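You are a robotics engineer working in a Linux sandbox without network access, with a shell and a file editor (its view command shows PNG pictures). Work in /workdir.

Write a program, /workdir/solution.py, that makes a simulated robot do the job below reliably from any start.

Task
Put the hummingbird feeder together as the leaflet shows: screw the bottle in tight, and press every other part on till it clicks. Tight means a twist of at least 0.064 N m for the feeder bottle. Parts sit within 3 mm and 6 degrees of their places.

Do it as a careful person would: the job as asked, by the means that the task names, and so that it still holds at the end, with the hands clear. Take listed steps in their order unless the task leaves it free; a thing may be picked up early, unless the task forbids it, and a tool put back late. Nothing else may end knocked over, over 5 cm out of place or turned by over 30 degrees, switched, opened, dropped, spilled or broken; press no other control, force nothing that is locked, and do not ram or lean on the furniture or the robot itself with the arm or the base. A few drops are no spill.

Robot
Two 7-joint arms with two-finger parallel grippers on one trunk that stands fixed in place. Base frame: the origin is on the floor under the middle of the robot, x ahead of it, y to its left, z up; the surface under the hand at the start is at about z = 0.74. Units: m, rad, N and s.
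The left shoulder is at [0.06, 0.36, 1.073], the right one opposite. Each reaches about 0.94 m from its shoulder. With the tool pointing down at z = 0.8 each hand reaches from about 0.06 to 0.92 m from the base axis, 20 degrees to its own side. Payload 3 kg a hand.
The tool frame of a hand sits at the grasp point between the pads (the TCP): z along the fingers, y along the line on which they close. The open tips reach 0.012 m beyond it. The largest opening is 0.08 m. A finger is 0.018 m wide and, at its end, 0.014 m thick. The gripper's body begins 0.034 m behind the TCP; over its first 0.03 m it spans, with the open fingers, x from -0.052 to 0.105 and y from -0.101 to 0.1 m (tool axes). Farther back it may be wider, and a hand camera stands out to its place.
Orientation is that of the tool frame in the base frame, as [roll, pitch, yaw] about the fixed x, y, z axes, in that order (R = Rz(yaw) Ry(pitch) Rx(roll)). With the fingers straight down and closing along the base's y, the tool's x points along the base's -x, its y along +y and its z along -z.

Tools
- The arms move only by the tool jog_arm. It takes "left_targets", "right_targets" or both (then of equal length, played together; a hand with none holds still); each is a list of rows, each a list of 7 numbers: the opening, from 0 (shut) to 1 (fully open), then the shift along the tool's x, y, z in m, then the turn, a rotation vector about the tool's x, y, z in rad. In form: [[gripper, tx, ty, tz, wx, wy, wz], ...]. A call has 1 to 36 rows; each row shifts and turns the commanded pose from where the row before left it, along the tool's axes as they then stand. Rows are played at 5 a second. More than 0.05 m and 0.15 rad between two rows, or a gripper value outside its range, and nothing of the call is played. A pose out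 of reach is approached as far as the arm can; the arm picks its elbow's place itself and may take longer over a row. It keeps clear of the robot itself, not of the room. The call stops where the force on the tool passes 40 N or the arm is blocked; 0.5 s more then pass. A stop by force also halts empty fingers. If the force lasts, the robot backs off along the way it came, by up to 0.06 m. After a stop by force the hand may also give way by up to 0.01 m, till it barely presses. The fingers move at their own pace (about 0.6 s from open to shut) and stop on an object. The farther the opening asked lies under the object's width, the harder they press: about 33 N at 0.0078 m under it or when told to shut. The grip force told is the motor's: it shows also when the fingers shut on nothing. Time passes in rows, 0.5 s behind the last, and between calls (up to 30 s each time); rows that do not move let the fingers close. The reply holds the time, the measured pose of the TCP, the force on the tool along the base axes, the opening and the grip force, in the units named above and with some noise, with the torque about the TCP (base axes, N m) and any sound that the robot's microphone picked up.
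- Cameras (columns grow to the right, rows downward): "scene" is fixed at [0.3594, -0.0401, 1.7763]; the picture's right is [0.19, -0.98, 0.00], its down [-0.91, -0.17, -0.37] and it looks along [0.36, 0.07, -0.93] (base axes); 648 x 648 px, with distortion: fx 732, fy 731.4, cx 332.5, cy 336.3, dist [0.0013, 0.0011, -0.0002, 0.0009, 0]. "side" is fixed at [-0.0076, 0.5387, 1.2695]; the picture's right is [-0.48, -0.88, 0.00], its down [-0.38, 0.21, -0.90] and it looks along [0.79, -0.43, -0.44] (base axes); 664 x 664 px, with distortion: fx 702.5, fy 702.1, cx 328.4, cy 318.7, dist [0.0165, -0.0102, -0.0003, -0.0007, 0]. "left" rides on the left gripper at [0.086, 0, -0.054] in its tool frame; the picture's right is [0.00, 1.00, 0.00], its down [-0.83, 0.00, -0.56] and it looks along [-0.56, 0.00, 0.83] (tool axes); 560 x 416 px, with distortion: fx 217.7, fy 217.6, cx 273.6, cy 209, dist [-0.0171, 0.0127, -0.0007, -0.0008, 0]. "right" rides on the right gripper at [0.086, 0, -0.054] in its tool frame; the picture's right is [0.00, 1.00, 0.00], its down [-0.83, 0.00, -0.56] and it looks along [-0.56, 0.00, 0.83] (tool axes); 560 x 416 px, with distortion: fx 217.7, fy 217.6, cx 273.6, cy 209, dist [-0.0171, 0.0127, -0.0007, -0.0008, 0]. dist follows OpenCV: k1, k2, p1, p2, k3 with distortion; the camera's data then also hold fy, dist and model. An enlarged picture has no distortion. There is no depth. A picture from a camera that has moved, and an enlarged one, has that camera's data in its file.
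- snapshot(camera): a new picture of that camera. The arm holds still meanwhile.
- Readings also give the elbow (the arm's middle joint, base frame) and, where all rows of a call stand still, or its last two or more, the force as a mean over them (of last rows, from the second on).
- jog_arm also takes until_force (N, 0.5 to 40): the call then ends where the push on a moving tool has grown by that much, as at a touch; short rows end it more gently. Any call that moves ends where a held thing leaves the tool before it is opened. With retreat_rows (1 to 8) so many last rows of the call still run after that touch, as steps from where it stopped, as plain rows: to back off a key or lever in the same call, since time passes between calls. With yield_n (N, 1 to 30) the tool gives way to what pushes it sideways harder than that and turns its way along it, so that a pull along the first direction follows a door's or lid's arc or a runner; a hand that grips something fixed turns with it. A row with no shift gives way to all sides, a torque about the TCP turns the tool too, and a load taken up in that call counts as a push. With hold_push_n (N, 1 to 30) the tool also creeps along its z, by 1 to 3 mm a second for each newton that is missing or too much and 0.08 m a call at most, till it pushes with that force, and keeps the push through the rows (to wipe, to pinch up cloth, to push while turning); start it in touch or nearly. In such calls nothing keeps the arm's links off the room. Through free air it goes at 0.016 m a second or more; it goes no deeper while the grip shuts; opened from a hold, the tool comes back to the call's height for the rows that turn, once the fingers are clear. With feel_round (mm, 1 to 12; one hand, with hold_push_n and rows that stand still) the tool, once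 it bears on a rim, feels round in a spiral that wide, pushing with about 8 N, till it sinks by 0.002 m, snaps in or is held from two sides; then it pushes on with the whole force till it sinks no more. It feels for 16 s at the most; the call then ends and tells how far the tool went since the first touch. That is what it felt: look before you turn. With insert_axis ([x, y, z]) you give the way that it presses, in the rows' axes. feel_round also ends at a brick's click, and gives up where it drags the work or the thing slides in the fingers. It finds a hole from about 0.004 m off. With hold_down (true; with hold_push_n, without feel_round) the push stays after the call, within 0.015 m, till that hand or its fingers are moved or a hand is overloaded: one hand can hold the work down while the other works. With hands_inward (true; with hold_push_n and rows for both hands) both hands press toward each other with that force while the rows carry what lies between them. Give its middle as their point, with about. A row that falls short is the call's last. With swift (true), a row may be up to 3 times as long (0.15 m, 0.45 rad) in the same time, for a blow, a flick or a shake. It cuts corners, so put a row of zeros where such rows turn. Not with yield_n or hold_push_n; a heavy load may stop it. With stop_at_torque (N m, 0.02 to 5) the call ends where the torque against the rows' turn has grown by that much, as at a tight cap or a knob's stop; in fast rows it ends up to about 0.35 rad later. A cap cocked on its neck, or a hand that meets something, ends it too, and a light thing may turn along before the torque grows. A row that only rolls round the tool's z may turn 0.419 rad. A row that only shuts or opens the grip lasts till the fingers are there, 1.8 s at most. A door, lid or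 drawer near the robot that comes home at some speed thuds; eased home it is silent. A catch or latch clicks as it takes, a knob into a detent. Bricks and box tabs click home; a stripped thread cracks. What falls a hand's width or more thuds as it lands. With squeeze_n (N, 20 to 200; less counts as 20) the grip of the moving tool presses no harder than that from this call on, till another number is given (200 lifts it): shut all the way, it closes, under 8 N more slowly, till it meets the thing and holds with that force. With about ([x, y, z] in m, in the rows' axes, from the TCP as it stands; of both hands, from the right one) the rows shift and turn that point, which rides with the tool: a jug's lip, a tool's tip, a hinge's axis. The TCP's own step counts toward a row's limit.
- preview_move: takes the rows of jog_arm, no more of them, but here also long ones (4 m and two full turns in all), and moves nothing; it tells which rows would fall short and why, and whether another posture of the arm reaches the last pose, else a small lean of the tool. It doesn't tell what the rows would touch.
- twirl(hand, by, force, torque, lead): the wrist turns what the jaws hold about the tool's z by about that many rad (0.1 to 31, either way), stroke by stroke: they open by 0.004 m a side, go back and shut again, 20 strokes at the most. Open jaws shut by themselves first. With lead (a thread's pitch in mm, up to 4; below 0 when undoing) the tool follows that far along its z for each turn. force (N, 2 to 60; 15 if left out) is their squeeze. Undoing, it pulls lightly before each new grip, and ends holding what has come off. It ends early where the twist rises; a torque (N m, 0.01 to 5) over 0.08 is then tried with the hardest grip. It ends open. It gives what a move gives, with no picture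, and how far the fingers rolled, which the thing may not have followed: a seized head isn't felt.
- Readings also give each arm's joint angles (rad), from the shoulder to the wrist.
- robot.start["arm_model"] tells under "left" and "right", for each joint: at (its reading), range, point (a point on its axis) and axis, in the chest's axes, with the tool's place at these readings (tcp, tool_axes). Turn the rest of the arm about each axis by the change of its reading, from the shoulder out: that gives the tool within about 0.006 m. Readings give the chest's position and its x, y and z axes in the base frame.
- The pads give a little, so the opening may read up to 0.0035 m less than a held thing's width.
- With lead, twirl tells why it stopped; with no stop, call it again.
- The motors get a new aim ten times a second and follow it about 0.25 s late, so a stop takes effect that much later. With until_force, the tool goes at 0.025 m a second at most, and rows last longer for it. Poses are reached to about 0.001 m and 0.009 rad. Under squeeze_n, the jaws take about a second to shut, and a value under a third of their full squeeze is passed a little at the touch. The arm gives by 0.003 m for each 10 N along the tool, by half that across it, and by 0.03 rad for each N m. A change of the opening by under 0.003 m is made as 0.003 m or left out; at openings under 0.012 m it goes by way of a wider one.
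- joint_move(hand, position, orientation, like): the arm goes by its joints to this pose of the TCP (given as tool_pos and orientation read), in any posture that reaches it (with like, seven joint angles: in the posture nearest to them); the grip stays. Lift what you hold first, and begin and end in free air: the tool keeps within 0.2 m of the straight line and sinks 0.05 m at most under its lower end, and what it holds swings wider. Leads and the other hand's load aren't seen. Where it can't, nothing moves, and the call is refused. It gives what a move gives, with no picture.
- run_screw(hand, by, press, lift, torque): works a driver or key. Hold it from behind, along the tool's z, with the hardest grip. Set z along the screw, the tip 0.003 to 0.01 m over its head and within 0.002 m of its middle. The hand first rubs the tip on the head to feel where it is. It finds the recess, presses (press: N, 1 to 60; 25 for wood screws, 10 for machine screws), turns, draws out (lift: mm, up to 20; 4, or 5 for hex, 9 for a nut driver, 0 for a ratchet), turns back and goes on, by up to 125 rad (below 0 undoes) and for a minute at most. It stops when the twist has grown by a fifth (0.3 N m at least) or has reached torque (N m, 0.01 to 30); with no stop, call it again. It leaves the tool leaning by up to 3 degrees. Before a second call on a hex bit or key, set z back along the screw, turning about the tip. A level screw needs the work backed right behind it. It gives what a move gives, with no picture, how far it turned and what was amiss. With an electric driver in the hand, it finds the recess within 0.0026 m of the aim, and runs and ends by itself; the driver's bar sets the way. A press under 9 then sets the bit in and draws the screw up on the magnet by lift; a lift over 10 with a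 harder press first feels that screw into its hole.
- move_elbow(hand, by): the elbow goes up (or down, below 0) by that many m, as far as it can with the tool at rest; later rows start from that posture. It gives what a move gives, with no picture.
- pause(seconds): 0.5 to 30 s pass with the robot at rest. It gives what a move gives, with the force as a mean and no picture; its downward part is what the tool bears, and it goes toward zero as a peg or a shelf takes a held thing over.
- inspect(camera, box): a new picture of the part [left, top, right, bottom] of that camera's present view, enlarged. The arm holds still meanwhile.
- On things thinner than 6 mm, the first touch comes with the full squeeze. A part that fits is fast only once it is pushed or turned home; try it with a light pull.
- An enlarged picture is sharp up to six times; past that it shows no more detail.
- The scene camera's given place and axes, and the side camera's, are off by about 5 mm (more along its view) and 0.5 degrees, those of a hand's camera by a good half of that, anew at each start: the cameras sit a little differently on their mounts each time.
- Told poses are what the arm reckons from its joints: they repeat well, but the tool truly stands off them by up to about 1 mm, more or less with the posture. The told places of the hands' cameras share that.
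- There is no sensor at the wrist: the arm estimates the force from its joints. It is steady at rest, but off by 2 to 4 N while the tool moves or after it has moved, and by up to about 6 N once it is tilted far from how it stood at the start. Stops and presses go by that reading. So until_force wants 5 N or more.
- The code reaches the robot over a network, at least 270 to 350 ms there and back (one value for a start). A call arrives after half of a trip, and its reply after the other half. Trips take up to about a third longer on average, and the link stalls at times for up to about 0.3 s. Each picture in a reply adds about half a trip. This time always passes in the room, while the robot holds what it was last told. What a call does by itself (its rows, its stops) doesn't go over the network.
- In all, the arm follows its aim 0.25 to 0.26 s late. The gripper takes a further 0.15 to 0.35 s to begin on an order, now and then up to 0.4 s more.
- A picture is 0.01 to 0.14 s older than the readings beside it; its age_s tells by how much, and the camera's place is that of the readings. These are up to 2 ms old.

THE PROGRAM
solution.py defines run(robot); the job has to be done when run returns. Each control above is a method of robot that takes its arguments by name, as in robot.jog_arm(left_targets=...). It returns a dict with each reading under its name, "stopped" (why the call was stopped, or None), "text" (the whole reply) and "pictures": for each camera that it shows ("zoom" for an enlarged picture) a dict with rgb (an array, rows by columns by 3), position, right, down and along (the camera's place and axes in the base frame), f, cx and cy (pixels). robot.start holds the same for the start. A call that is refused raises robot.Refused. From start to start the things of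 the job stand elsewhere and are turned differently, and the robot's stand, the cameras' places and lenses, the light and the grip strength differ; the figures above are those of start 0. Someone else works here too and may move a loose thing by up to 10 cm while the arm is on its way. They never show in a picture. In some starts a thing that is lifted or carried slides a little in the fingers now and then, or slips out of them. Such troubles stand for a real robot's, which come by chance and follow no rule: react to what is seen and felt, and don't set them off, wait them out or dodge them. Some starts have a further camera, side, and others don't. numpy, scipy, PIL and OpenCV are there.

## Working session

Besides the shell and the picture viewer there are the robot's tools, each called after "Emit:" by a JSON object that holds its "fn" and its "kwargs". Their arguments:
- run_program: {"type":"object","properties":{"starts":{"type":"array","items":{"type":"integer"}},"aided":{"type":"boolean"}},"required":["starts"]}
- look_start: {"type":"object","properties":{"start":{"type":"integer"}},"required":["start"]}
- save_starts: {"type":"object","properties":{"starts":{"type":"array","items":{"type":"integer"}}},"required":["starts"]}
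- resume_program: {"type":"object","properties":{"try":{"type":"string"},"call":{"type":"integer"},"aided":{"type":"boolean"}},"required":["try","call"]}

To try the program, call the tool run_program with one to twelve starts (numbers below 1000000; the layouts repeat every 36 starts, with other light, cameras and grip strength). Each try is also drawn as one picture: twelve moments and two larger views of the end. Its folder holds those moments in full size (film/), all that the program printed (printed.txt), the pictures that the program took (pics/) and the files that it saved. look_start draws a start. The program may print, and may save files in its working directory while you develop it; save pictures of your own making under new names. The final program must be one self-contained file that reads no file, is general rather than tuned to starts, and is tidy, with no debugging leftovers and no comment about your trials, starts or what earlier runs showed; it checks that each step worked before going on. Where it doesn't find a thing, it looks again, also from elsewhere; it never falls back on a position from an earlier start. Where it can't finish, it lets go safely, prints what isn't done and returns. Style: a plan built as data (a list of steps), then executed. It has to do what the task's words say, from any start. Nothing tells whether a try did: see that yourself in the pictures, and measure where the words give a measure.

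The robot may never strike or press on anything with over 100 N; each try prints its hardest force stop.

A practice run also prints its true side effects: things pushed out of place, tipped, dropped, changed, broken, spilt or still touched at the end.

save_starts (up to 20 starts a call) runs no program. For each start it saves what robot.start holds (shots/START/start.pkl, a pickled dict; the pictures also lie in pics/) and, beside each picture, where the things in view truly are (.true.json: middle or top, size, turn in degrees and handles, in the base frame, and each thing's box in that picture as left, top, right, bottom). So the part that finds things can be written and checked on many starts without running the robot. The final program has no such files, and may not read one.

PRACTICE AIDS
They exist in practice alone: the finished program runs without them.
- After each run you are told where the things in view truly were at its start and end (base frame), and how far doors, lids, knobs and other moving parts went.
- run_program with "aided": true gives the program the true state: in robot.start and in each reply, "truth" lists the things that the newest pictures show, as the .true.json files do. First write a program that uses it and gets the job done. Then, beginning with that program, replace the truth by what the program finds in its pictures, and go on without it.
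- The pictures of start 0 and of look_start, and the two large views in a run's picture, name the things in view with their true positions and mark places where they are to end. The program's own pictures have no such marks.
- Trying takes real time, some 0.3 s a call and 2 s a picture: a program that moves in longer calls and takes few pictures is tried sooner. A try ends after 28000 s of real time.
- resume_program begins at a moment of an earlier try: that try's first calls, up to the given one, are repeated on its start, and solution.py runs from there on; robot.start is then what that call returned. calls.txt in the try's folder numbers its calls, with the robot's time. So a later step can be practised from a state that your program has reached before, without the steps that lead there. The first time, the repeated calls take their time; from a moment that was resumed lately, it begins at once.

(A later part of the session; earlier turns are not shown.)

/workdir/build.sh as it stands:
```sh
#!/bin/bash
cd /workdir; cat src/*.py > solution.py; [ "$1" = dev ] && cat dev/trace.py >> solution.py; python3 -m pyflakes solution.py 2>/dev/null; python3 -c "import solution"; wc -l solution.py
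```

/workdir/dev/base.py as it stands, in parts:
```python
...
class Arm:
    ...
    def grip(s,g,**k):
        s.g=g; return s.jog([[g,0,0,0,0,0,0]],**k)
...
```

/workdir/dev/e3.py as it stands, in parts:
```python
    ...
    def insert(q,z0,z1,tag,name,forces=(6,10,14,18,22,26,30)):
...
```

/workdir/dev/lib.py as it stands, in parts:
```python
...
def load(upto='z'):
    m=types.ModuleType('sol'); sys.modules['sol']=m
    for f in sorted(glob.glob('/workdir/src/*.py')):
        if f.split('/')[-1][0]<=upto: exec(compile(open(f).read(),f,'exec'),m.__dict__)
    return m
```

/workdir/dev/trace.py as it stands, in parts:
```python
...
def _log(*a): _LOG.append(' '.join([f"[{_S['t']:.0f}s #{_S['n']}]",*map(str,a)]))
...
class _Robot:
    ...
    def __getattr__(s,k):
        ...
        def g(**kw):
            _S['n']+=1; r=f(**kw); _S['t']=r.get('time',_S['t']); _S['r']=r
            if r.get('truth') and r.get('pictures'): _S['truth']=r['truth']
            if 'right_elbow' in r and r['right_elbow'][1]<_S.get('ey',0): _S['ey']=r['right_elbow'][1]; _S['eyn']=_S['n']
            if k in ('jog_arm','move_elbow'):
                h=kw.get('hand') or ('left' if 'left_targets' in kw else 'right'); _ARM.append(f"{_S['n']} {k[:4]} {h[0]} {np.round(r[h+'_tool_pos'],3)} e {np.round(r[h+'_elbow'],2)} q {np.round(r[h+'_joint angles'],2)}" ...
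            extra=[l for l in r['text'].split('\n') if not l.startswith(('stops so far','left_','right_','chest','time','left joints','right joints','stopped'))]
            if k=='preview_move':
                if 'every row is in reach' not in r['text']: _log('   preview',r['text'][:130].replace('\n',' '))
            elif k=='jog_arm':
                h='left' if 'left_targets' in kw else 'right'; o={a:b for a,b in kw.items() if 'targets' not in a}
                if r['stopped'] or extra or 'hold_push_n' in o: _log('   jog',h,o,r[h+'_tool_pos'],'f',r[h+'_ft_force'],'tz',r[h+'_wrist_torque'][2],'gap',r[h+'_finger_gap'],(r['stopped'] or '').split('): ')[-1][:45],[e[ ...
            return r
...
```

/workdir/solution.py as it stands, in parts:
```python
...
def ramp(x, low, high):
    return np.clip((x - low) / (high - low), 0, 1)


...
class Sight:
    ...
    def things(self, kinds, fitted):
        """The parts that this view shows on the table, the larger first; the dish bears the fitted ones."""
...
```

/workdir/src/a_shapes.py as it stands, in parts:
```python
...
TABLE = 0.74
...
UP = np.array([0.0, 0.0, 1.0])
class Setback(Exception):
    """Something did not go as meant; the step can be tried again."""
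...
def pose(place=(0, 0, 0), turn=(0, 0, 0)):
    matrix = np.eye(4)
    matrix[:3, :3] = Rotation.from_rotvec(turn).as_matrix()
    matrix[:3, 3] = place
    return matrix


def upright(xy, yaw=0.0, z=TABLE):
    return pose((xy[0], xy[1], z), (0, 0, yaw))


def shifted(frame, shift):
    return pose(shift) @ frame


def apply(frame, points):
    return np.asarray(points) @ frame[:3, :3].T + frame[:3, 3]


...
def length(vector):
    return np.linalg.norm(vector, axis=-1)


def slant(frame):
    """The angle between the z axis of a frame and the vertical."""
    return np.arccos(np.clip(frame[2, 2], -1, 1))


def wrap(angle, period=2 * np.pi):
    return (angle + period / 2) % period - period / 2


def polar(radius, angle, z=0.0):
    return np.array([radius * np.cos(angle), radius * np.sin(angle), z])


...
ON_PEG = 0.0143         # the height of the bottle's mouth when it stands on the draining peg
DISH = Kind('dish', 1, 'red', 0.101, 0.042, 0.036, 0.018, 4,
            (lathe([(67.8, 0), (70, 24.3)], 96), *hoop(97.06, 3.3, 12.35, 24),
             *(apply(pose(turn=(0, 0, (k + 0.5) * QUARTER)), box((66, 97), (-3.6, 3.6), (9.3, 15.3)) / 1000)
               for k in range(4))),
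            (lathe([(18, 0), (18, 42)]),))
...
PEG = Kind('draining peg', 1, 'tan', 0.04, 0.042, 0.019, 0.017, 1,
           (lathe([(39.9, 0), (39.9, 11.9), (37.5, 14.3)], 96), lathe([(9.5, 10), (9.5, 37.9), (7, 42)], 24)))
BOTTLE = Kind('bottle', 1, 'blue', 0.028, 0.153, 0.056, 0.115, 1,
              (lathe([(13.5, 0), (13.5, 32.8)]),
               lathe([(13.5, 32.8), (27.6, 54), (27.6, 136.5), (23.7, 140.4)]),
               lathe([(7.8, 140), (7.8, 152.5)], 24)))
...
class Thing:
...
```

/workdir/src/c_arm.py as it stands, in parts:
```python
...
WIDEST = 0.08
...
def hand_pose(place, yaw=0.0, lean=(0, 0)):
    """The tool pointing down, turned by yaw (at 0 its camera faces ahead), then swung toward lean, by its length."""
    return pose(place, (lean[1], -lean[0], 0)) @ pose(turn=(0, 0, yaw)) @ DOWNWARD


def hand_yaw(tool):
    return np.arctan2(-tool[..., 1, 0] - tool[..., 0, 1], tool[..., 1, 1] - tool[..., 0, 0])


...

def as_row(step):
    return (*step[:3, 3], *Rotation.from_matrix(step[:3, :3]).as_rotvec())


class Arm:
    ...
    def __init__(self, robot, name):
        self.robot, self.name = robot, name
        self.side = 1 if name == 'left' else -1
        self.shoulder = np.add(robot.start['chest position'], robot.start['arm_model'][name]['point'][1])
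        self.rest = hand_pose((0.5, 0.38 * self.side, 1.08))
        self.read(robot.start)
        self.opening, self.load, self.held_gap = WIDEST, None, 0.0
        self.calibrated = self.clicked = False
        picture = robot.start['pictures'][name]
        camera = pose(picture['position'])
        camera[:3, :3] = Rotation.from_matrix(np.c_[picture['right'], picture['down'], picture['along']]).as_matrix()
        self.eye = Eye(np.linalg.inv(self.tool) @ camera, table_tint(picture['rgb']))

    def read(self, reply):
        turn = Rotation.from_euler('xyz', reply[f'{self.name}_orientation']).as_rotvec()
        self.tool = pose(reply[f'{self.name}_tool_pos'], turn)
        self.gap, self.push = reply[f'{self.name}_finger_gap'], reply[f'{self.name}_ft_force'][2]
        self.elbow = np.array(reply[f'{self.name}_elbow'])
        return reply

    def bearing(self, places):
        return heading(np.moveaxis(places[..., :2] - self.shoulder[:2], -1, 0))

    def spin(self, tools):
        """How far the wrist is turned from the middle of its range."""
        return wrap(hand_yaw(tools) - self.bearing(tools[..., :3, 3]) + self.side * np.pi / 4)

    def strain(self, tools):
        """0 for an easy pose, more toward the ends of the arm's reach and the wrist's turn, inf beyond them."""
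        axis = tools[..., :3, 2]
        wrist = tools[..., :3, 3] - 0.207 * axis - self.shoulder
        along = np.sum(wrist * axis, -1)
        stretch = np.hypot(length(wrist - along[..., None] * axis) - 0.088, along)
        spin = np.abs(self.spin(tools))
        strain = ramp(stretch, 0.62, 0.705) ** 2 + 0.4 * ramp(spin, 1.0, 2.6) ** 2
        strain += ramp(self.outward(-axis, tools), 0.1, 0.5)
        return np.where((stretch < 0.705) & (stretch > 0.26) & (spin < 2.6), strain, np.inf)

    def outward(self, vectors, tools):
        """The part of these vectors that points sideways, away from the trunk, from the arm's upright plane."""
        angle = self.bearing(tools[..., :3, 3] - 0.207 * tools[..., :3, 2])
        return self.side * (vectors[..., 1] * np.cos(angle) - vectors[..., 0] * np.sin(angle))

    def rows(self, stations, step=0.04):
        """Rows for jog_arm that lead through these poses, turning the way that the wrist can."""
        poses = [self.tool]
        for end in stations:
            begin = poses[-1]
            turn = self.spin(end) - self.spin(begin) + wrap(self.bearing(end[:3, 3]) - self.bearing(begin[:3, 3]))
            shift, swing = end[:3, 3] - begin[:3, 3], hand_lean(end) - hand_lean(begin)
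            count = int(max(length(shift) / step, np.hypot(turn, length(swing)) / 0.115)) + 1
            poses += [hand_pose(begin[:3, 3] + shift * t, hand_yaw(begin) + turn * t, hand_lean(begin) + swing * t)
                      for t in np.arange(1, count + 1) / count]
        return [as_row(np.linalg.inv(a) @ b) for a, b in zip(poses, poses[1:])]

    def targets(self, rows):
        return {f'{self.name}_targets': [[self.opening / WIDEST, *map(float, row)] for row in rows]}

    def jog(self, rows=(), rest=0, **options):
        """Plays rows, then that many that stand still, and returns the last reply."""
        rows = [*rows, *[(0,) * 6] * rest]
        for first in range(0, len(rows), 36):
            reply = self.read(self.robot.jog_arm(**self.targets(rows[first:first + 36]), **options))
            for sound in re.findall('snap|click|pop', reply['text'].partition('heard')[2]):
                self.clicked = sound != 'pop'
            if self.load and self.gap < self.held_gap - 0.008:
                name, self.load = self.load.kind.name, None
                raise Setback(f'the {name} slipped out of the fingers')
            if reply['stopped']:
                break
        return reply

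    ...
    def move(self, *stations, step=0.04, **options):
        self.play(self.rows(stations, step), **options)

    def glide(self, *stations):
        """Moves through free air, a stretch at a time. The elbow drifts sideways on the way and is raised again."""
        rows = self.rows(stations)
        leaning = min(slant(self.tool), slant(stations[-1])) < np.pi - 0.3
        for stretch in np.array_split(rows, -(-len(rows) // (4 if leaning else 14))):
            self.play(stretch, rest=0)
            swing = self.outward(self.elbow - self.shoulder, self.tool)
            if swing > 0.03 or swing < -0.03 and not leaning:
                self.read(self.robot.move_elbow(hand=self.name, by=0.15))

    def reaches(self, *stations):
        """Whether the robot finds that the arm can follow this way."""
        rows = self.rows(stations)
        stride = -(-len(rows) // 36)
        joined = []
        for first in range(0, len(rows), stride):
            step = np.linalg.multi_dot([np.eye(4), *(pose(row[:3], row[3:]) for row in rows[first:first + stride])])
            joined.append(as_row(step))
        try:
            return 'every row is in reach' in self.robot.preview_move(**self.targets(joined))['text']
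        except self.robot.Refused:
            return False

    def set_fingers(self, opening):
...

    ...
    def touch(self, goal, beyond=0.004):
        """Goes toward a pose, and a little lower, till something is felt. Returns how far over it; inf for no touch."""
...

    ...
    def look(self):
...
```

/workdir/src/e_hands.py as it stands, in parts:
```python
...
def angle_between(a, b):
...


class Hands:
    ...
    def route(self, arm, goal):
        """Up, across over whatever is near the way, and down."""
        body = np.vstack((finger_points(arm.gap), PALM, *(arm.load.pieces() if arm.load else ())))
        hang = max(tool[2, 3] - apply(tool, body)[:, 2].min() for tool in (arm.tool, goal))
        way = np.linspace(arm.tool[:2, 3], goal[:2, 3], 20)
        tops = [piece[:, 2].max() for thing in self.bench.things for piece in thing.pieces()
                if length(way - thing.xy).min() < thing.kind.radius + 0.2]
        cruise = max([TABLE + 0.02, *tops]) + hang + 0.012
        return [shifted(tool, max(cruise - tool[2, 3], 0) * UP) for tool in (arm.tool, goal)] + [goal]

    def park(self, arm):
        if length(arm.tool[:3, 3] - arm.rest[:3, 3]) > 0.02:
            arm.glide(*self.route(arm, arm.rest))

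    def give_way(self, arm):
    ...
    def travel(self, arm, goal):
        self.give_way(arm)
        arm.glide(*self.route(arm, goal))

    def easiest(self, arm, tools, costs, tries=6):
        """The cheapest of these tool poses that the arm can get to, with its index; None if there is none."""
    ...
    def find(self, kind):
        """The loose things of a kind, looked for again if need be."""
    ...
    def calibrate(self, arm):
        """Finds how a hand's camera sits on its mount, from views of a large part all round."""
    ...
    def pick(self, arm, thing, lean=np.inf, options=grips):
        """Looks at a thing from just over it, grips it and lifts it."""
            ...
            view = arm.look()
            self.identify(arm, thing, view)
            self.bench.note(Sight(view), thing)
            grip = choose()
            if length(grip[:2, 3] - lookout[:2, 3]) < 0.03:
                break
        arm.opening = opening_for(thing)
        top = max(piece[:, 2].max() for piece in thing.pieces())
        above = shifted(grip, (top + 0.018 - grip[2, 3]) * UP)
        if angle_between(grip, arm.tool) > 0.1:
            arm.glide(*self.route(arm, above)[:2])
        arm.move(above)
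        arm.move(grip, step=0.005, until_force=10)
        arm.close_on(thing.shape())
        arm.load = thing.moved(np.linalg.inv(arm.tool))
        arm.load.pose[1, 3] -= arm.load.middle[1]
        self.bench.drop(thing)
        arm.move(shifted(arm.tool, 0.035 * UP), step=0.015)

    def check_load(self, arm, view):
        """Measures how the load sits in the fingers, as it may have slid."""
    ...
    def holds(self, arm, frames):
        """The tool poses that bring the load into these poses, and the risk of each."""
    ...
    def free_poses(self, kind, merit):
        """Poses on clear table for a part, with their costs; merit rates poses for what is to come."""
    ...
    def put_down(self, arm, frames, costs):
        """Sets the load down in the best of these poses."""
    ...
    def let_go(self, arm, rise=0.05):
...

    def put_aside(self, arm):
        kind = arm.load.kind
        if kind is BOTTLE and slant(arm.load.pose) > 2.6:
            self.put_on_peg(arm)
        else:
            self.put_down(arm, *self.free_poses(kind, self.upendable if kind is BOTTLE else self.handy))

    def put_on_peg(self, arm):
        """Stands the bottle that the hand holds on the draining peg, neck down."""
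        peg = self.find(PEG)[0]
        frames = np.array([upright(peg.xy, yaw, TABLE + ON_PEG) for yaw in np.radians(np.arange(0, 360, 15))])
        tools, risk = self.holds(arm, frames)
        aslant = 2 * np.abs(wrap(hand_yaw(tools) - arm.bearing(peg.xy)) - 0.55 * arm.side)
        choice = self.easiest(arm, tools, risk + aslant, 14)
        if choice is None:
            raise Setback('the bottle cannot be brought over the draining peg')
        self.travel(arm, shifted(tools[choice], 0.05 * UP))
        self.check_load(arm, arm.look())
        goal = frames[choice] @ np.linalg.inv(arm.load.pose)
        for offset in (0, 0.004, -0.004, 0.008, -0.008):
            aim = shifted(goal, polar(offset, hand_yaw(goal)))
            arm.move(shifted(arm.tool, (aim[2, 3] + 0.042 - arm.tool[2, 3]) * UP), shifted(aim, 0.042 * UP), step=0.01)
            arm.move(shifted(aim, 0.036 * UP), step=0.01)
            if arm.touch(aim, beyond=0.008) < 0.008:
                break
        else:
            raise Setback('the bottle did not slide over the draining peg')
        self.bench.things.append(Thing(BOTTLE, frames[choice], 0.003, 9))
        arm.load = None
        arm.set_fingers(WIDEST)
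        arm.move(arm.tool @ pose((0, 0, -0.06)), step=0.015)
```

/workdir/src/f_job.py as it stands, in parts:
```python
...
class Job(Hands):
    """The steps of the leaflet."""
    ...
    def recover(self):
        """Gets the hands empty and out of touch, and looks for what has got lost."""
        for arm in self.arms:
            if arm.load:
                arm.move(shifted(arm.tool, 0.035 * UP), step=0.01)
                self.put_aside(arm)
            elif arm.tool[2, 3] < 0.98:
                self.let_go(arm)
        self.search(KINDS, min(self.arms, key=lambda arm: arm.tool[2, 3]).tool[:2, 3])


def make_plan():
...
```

```bash
cd /workdir && python3 - <<'E'
import sys; sys.path.insert(0,'tools'); from sub import sub
s=open('src/c_arm.py').read()
a=s.index('    def glide('); b=s.index('    def reaches(')
s=s[:a]+'''    def swing_to(self, goal):
        """Goes to a pose by its joints, into the posture with the elbow up."""
        wrist = (1.7, 1, -2.5) if points_level(goal) else (0, 1, self.side * self.spin(goal) - np.pi / 4)
        like = (-self.side * self.bearing(goal[:3, 3]), 0.5, 0, 1.9, *wrist)
        orientation = Rotation.from_matrix(goal[:3, :3]).as_euler('xyz')
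        self.heed(self.robot.joint_move(hand=self.name, position=goal[:3, 3].tolist(),
                                        orientation=orientation.tolist(), like=np.array(like).tolist()))

'''+s[b:]
a=s.index('    def outward('); b=s.index('    def rows(')
s=s[:a]+s[b:]
open('src/c_arm.py','w').write(s)
sub('src/c_arm.py',
("hand_pose((0.5, 0.38 * self.side, 1.08))","hand_pose((0.55, 0.38 * self.side, 1.08))"),
("""        self.elbow = np.array(reply[f'{self.name}_elbow'])
        return reply
""",'''        self.twist = reply[f'{self.name}_joint angles'][2]

    def heed(self, reply):
        """Reads the reply to a move, with what was heard and whether the load is still there."""
        self.read(reply)
        for sound in re.findall('snap|click|pop', reply['text'].partition('heard')[2]):
            self.clicked = sound != 'pop'
        if self.load and self.gap < self.held_gap - 0.008:
            name, self.load = self.load.kind.name, None
            raise Setback(f'the {name} slipped out of the fingers')
'''),
("        self.gap, self.push = reply[f'{self.name}_finger_gap'], reply[f'{self.name}_ft_force'][2]\n","        self.gap = reply[f'{self.name}_finger_gap']\n"),
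("""            reply = self.read(self.robot.jog_arm(**self.targets(rows[first:first + 36]), **options))
            for sound in re.findall('snap|click|pop', reply['text'].partition('heard')[2]):
                self.clicked = sound != 'pop'
            if self.load and self.gap < self.held_gap - 0.008:
                name, self.load = self.load.kind.name, None
                raise Setback(f'the {name} slipped out of the fingers')
""","""            reply = self.robot.jog_arm(**self.targets(rows[first:first + 36]), **options)
            self.heed(reply)
"""),
("""        strain += ramp(self.outward(-axis, tools), 0.1, 0.5)
""","""        strain += ramp(-self.side * np.cross(wrist, axis)[..., 2] / length(wrist), 0.1, 0.5)    # the elbow swings out
"""),
("def as_row(step):","""def points_level(tool):
    return slant(tool) < 2.25


def as_row(step):"""))
s=open('src/e_hands.py').read()
a=s.index('    def put_aside(')
s=s[:a]+'''    def put_aside(self, arm):
        kind = arm.load.kind
        if kind is not BOTTLE or slant(arm.load.pose) < 2.6:
            return self.put_down(arm, *self.free_poses(kind, self.upendable if kind is BOTTLE else self.handy))
        frames = self.poses_on_peg()
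        choice = self.easiest(arm, *self.holds(arm, frames))
        if choice is None:
            raise Setback('the bottle cannot be brought over the draining peg')
        self.put_on_peg(arm, frames[choice])

    def poses_on_peg(self):
        peg = self.find(PEG)[0]
        return np.array([upright(peg.xy, yaw, TABLE + ON_PEG) for yaw in np.radians(np.arange(0, 360, 10))])

    def put_on_peg(self, arm, frame):
        """Stands the bottle that the hand holds on the draining peg, neck down."""
        self.travel(arm, shifted(frame @ np.linalg.inv(arm.load.pose), 0.05 * UP))
        self.check_load(arm, arm.look())
        goal = frame @ np.linalg.inv(arm.load.pose)
        for offset in (0, 0.004, -0.004, 0.008, -0.008):
            aim = shifted(goal, polar(offset, hand_yaw(goal)))
            arm.move(at_height(arm.tool, aim[2, 3] + 0.042), shifted(aim, 0.042 * UP), step=0.01)
            arm.move(shifted(aim, 0.036 * UP), step=0.01)
            if arm.touch(aim, beyond=0.008) < 0.008:
                self.bench.things.append(Thing(BOTTLE, frame, 0.003, 9))
                arm.load = None
                arm.set_fingers(WIDEST)
                return arm.move(arm.tool @ pose((0, 0, -0.06)), step=0.015)
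        raise Setback('the bottle did not slide over the draining peg')
'''
open('src/e_hands.py','w').write(s)
sub('src/e_hands.py',
("""            arm.glide(*self.route(arm, arm.rest))
""","""            self.cross(arm, arm.rest)
"""),
("""        arm.glide(*self.route(arm, goal))
""","""        self.cross(arm, goal)

    @staticmethod
    def swinging_pose(arm, xy):
        \"\"\"The pose, high up and drawn in, from which the hand swings to point level, and back to it.\"\"\"
        return hand_pose(polar(0.58, arm.bearing(xy), 1.05) + (*arm.shoulder[:2], 0), arm.bearing(xy) - 2.5 * arm.side)

    def point_down(self, arm):
        if points_level(arm.tool):
            goal = self.swinging_pose(arm, arm.tool[:2, 3])
            arm.move(at_height(arm.tool, goal[2, 3]), placed(arm.tool, goal[:3, 3]))
            arm.swing_to(goal)
"""),
("    def park(self, arm):",'''    def cross(self, arm, goal):
        """Follows the route to a pose. The upper arm twists as the hand goes about; an empty one is untwisted first."""
        if abs(arm.twist) > 0.3 and not arm.load:
            arm.move(shifted(self.route(arm, goal)[0], 0.03 * UP))
            arm.swing_to(arm.tool)
        arm.move(*self.route(arm, goal))

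    def park(self, arm):'''),
("        return [shifted(tool, max(cruise - tool[2, 3], 0) * UP) for tool in (arm.tool, goal)] + [goal]","        return [at_height(tool, max(cruise, tool[2, 3])) for tool in (arm.tool, goal)] + [goal]"),
("""        above = shifted(grip, (top + 0.018 - grip[2, 3]) * UP)
        if angle_between(grip, arm.tool) > 0.1:
            arm.glide(*self.route(arm, above)[:2])
        arm.move(above)
""","""        above = at_height(grip, top + 0.018)
        arm.move(*self.route(arm, above)[:2] if angle_between(grip, arm.tool) > 0.1 else (), above)
"""))
sub('src/a_shapes.py',("def apply(frame, points):","""def placed(frame, place):
    return shifted(frame, place - frame[:3, 3])


def at_height(frame, z):
    return shifted(frame, (z - frame[2, 3]) * UP)


def apply(frame, points):"""))
sub('src/f_job.py',
("""        self.put_on_peg(arm)

    def turn_bottle""","""        frames = self.poses_on_peg()
        tools, risk = self.holds(arm, frames)
        aslant = np.abs(wrap(hand_yaw(tools) - arm.bearing(peg.xy)) + 0.8 * arm.side)
        costs = np.where(aslant < 0.45, risk + aslant + arm.strain(tools), np.inf)
        if costs.min() == np.inf:
            raise Setback('the bottle cannot be brought over the draining peg')
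        start = self.swinging_pose(arm, peg.xy)
        self.travel(arm, start)
        arm.swing_to(placed(tools[np.argmin(costs)], start[:3, 3]))
        self.put_on_peg(arm, frames[np.argmin(costs)])
        self.point_down(arm)

    def turn_bottle"""),
("""                arm.move(shifted(arm.tool, 0.035 * UP), step=0.01)
                self.put_aside(arm)
            elif arm.tool[2, 3] < 0.98:
                self.let_go(arm)
""","""                arm.move(shifted(arm.tool, 0.035 * UP), step=0.01)
            elif arm.tool[2, 3] < 0.98:
                self.let_go(arm)
            self.point_down(arm)
            if arm.load:
                self.put_aside(arm)
"""))
sub('dev/trace.py',("('jog_arm','move_elbow')","('jog_arm','joint_move')"),
("            elif k=='jog_arm':","            elif k=='joint_move' and (extra or r['stopped']): _log('   joint_move',r['stopped'],extra)\n            elif k=='jog_arm':"))
E
./build.sh dev
cat > dev/e11.py <<'E'


def make_plan():
    def again(job):
        bottle=job.find(BOTTLE)[0]; job.pick(job.arms[1],bottle,lean=0.25); job.put_aside(job.arms[1])
    def cal(job):
        job.bench.site=job.find(DISH)[0].xy; job.calibrate(job.arms[1])
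    return [('find', Job.survey),('cal',cal),('stand',Job.stand_bottle),('again',again),('away',Job.clear_hands)]
E
cat dev/e11.py >> solution.py
```

```text
1663 solution.py
```

Emit:
{"fn": "run_program", "kwargs": {"starts": [2,9,12,14], "aided": true}}

```text
start 2: the program ran to its end; ended at 165 s after 78 calls; force stops 0; side effects: none; picture: runs/022_start2/film.png
truly, at the start (base frame, m): nectar dish middle [0.722, 0.081, 0.761], turned -90.0 degrees; feeder cover middle [0.698, 0.307, 0.752], turned 31.0 degrees; feeder flower middle [0.566, 0.051, 0.749], turned -110.0 degrees; bee guard middle [0.682, -0.233, 0.748], turned 5.0 degrees; feeder flower middle [0.823, 0.467, 0.749], turned 176.0 degrees; bee guard middle [0.67, -0.156, 0.748], turned -153.0 degrees; feeder flower middle [0.556, 0.347, 0.749], turned 125.0 degrees; bee guard middle [0.628, -0.291, 0.748], turned -130.0 degrees; feeder flower middle [0.635, 0.566, 0.749], turned -93.0 degrees; bee guard middle [0.822, -0.314, 0.748], turned -73.0 degrees; feeder bottle middle [0.648, -0.08, 0.768], turned 36.0 degrees; hanger cap middle [0.582, -0.238, 0.76], turned -177.0 degrees; draining peg middle [0.772, -0.129, 0.761], turned -90.0 degrees
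truly, at the end (base frame, m): nectar dish middle [0.722, 0.081, 0.761], turned -90.0 degrees; feeder cover middle [0.698, 0.307, 0.752], turned 31.0 degrees; feeder flower middle [0.566, 0.051, 0.749], turned -110.0 degrees; bee guard middle [0.682, -0.233, 0.748], turned 5.0 degrees; feeder flower middle [0.823, 0.467, 0.749], turned 176.0 degrees; bee guard middle [0.67, -0.156, 0.748], turned -153.0 degrees; feeder flower middle [0.556, 0.347, 0.749], turned 125.0 degrees; bee guard middle [0.628, -0.291, 0.748], turned -130.0 degrees; feeder flower middle [0.635, 0.566, 0.749], turned -93.0 degrees; bee guard middle [0.822, -0.314, 0.748], turned -73.0 degrees; feeder bottle middle [0.773, -0.129, 0.83], turned -120.0 degrees; hanger cap middle [0.582, -0.238, 0.76], turned -177.0 degrees
the feeder is together

start 9: the program ran to its end; ended at 210 s after 112 calls; force stops 0; side effects: none; picture: runs/022_start9/film.png
truly, at the start (base frame, m): nectar dish middle [0.558, -0.418, 0.761], turned -139.0 degrees; feeder cover middle [0.774, -0.32, 0.752], turned -63.0 degrees; feeder flower middle [0.588, -0.208, 0.749], turned -89.0 degrees; bee guard middle [0.346, -0.473, 0.748], turned -18.0 degrees; feeder flower middle [0.695, -0.215, 0.749], turned -77.0 degrees; bee guard middle [0.662, -0.537, 0.748], turned 128.0 degrees; feeder flower middle [0.868, -0.09, 0.749], turned 79.0 degrees; bee guard middle [0.362, -0.42, 0.748], turned -92.0 degrees; feeder flower middle [0.725, -0.115, 0.749], turned -67.0 degrees; bee guard middle [0.322, -0.59, 0.748], turned -169.0 degrees; feeder bottle middle [0.442, -0.588, 0.768], turned 110.0 degrees; hanger cap middle [0.359, -0.68, 0.76], turned 62.0 degrees; draining peg middle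 [0.53, -0.656, 0.761], turned -153.0 degrees
truly, at the end (base frame, m): nectar dish middle [0.558, -0.418, 0.761], turned -139.0 degrees; feeder cover middle [0.774, -0.32, 0.752], turned -63.0 degrees; feeder flower middle [0.588, -0.208, 0.749], turned -89.0 degrees; bee guard middle [0.346, -0.473, 0.748], turned -18.0 degrees; feeder flower middle [0.695, -0.215, 0.749], turned -77.0 degrees; bee guard middle [0.662, -0.537, 0.748], turned 128.0 degrees; feeder flower middle [0.868, -0.09, 0.749], turned 79.0 degrees; bee guard middle [0.362, -0.42, 0.748], turned -92.0 degrees; feeder flower middle [0.725, -0.115, 0.749], turned -67.0 degrees; bee guard middle [0.322, -0.59, 0.748], turned -169.0 degrees; feeder bottle middle [0.529, -0.658, 0.83], turned -144.0 degrees; hanger cap middle [0.359, -0.68, 0.76], turned 62.0 degrees; draining peg middle [0.529, -0.658, 0.761], turned -153.0 degrees; leaflet middle [0.784, -0.675, 0.873], turned -135.0 degrees
setback (stand): the fingers did not close on the bottle
setback (stand): the bottle is not where it was
setback (stand): the bottle slipped out of the fingers
the feeder is together

start 12: the program ran to its end; ended at 148 s after 70 calls; force stops 0; side effects: none; picture: runs/022_start12/film.png
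truly, at the start (base frame, m): nectar dish middle [0.588, -0.406, 0.761], turned -137.0 degrees; feeder cover middle [0.852, -0.345, 0.752], turned 144.0 degrees; feeder flower middle [0.732, -0.166, 0.749], turned -93.0 degrees; bee guard middle [0.481, -0.298, 0.748], turned -58.0 degrees; feeder flower middle [0.643, -0.243, 0.749], turned 57.0 degrees; bee guard middle [0.545, -0.736, 0.748], turned -164.0 degrees; feeder flower middle [0.588, -0.178, 0.749], turned 55.0 degrees; bee guard middle [0.653, -0.576, 0.748], turned -59.0 degrees; feeder flower middle [0.724, -0.088, 0.749], turned 138.0 degrees; bee guard middle [0.265, -0.609, 0.748], turned 173.0 degrees; feeder bottle middle [0.432, -0.477, 0.768], turned 95.0 degrees; hanger cap middle [0.282, -0.548, 0.76], turned 63.0 degrees; draining peg middle [0.468, -0.585, 0.761], turned -137.0 degrees
truly, at the end (base frame, m): nectar dish middle [0.588, -0.406, 0.761], turned -137.0 degrees; feeder cover middle [0.852, -0.345, 0.752], turned 144.0 degrees; feeder flower middle [0.732, -0.166, 0.749], turned -93.0 degrees; bee guard middle [0.481, -0.298, 0.748], turned -58.0 degrees; feeder flower middle [0.643, -0.243, 0.749], turned 57.0 degrees; bee guard middle [0.545, -0.736, 0.748], turned -164.0 degrees; feeder flower middle [0.588, -0.178, 0.749], turned 55.0 degrees; bee guard middle [0.653, -0.576, 0.748], turned -59.0 degrees; feeder flower middle [0.724, -0.088, 0.749], turned 138.0 degrees; bee guard middle [0.265, -0.609, 0.748], turned 173.0 degrees; feeder bottle middle [0.468, -0.585, 0.83], turned -160.0 degrees; hanger cap middle [0.282, -0.548, 0.76], turned 63.0 degrees; draining peg middle [0.468, -0.585, 0.761], turned -137.0 degrees
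the feeder is together

start 14: the program ran to its end; ended at 160 s after 74 calls; force stops 0; side effects: none; picture: runs/022_start14/film.png
truly, at the start (base frame, m): nectar dish middle [0.704, 0.183, 0.761], turned 179.0 degrees; feeder cover middle [0.749, 0.489, 0.752], turned -103.0 degrees; feeder flower middle [0.758, 0.345, 0.749], turned 139.0 degrees; bee guard middle [0.784, 0.016, 0.748], turned -50.0 degrees; feeder flower middle [0.589, 0.332, 0.749], turned 5.0 degrees; bee guard middle [0.67, 0.028, 0.748], turned 127.0 degrees; feeder flower middle [0.549, 0.392, 0.749], turned 148.0 degrees; bee guard middle [0.73, -0.025, 0.748], turned -23.0 degrees; feeder flower middle [0.582, 0.472, 0.749], turned 115.0 degrees; bee guard middle [0.809, -0.187, 0.748], turned 160.0 degrees; feeder bottle middle [0.711, -0.144, 0.768], turned -63.0 degrees; hanger cap middle [0.565, -0.123, 0.76], turned -55.0 degrees; draining peg middle [0.802, -0.1, 0.761], turned -92.0 degrees
truly, at the end (base frame, m): nectar dish middle [0.704, 0.183, 0.761], turned 179.0 degrees; feeder cover middle [0.749, 0.489, 0.752], turned -103.0 degrees; feeder flower middle [0.758, 0.345, 0.749], turned 139.0 degrees; bee guard middle [0.784, 0.016, 0.748], turned -50.0 degrees; feeder flower middle [0.589, 0.332, 0.749], turned 5.0 degrees; bee guard middle [0.67, 0.028, 0.748], turned 127.0 degrees; feeder flower middle [0.549, 0.392, 0.749], turned 148.0 degrees; bee guard middle [0.73, -0.025, 0.748], turned -23.0 degrees; feeder flower middle [0.582, 0.472, 0.749], turned 115.0 degrees; bee guard middle [0.809, -0.187, 0.748], turned 160.0 degrees; feeder bottle middle [0.803, -0.1, 0.83], turned -110.0 degrees; hanger cap middle [0.565, -0.123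, 0.76], turned -55.0 degrees
the feeder is together
```

```bash
cd /workdir && ls && ls runs | tail -30 && wc -l src/*.py && cat build.sh
```

```text
build.sh
dev
pics
runs
shots
solution.py
src
start0
tools
017_start0
017_start2
017_start3
017_start4
017_start5
017_start6
017_start7
017_start8
018_start3
019_start0
019_start2
019_start3
019_start4
019_start5
019_start6
019_start7
019_start8
020_start4
021_start0
021_start10
021_start11
021_start12
021_start2
021_start3
021_start7
021_start9
022_start12
022_start14
022_start2
022_start9
  197 src/a_shapes.py
  430 src/b_vision.py
  158 src/c_arm.py
  146 src/d_bench.py
  332 src/e_hands.py
  322 src/f_job.py
 1585 total
#!/bin/bash
cd /workdir; cat src/*.py > solution.py; [ "$1" = dev ] && cat dev/trace.py >> solution.py; python3 -m pyflakes solution.py 2>/dev/null; python3 -c "import solution"; wc -l solution.py
```

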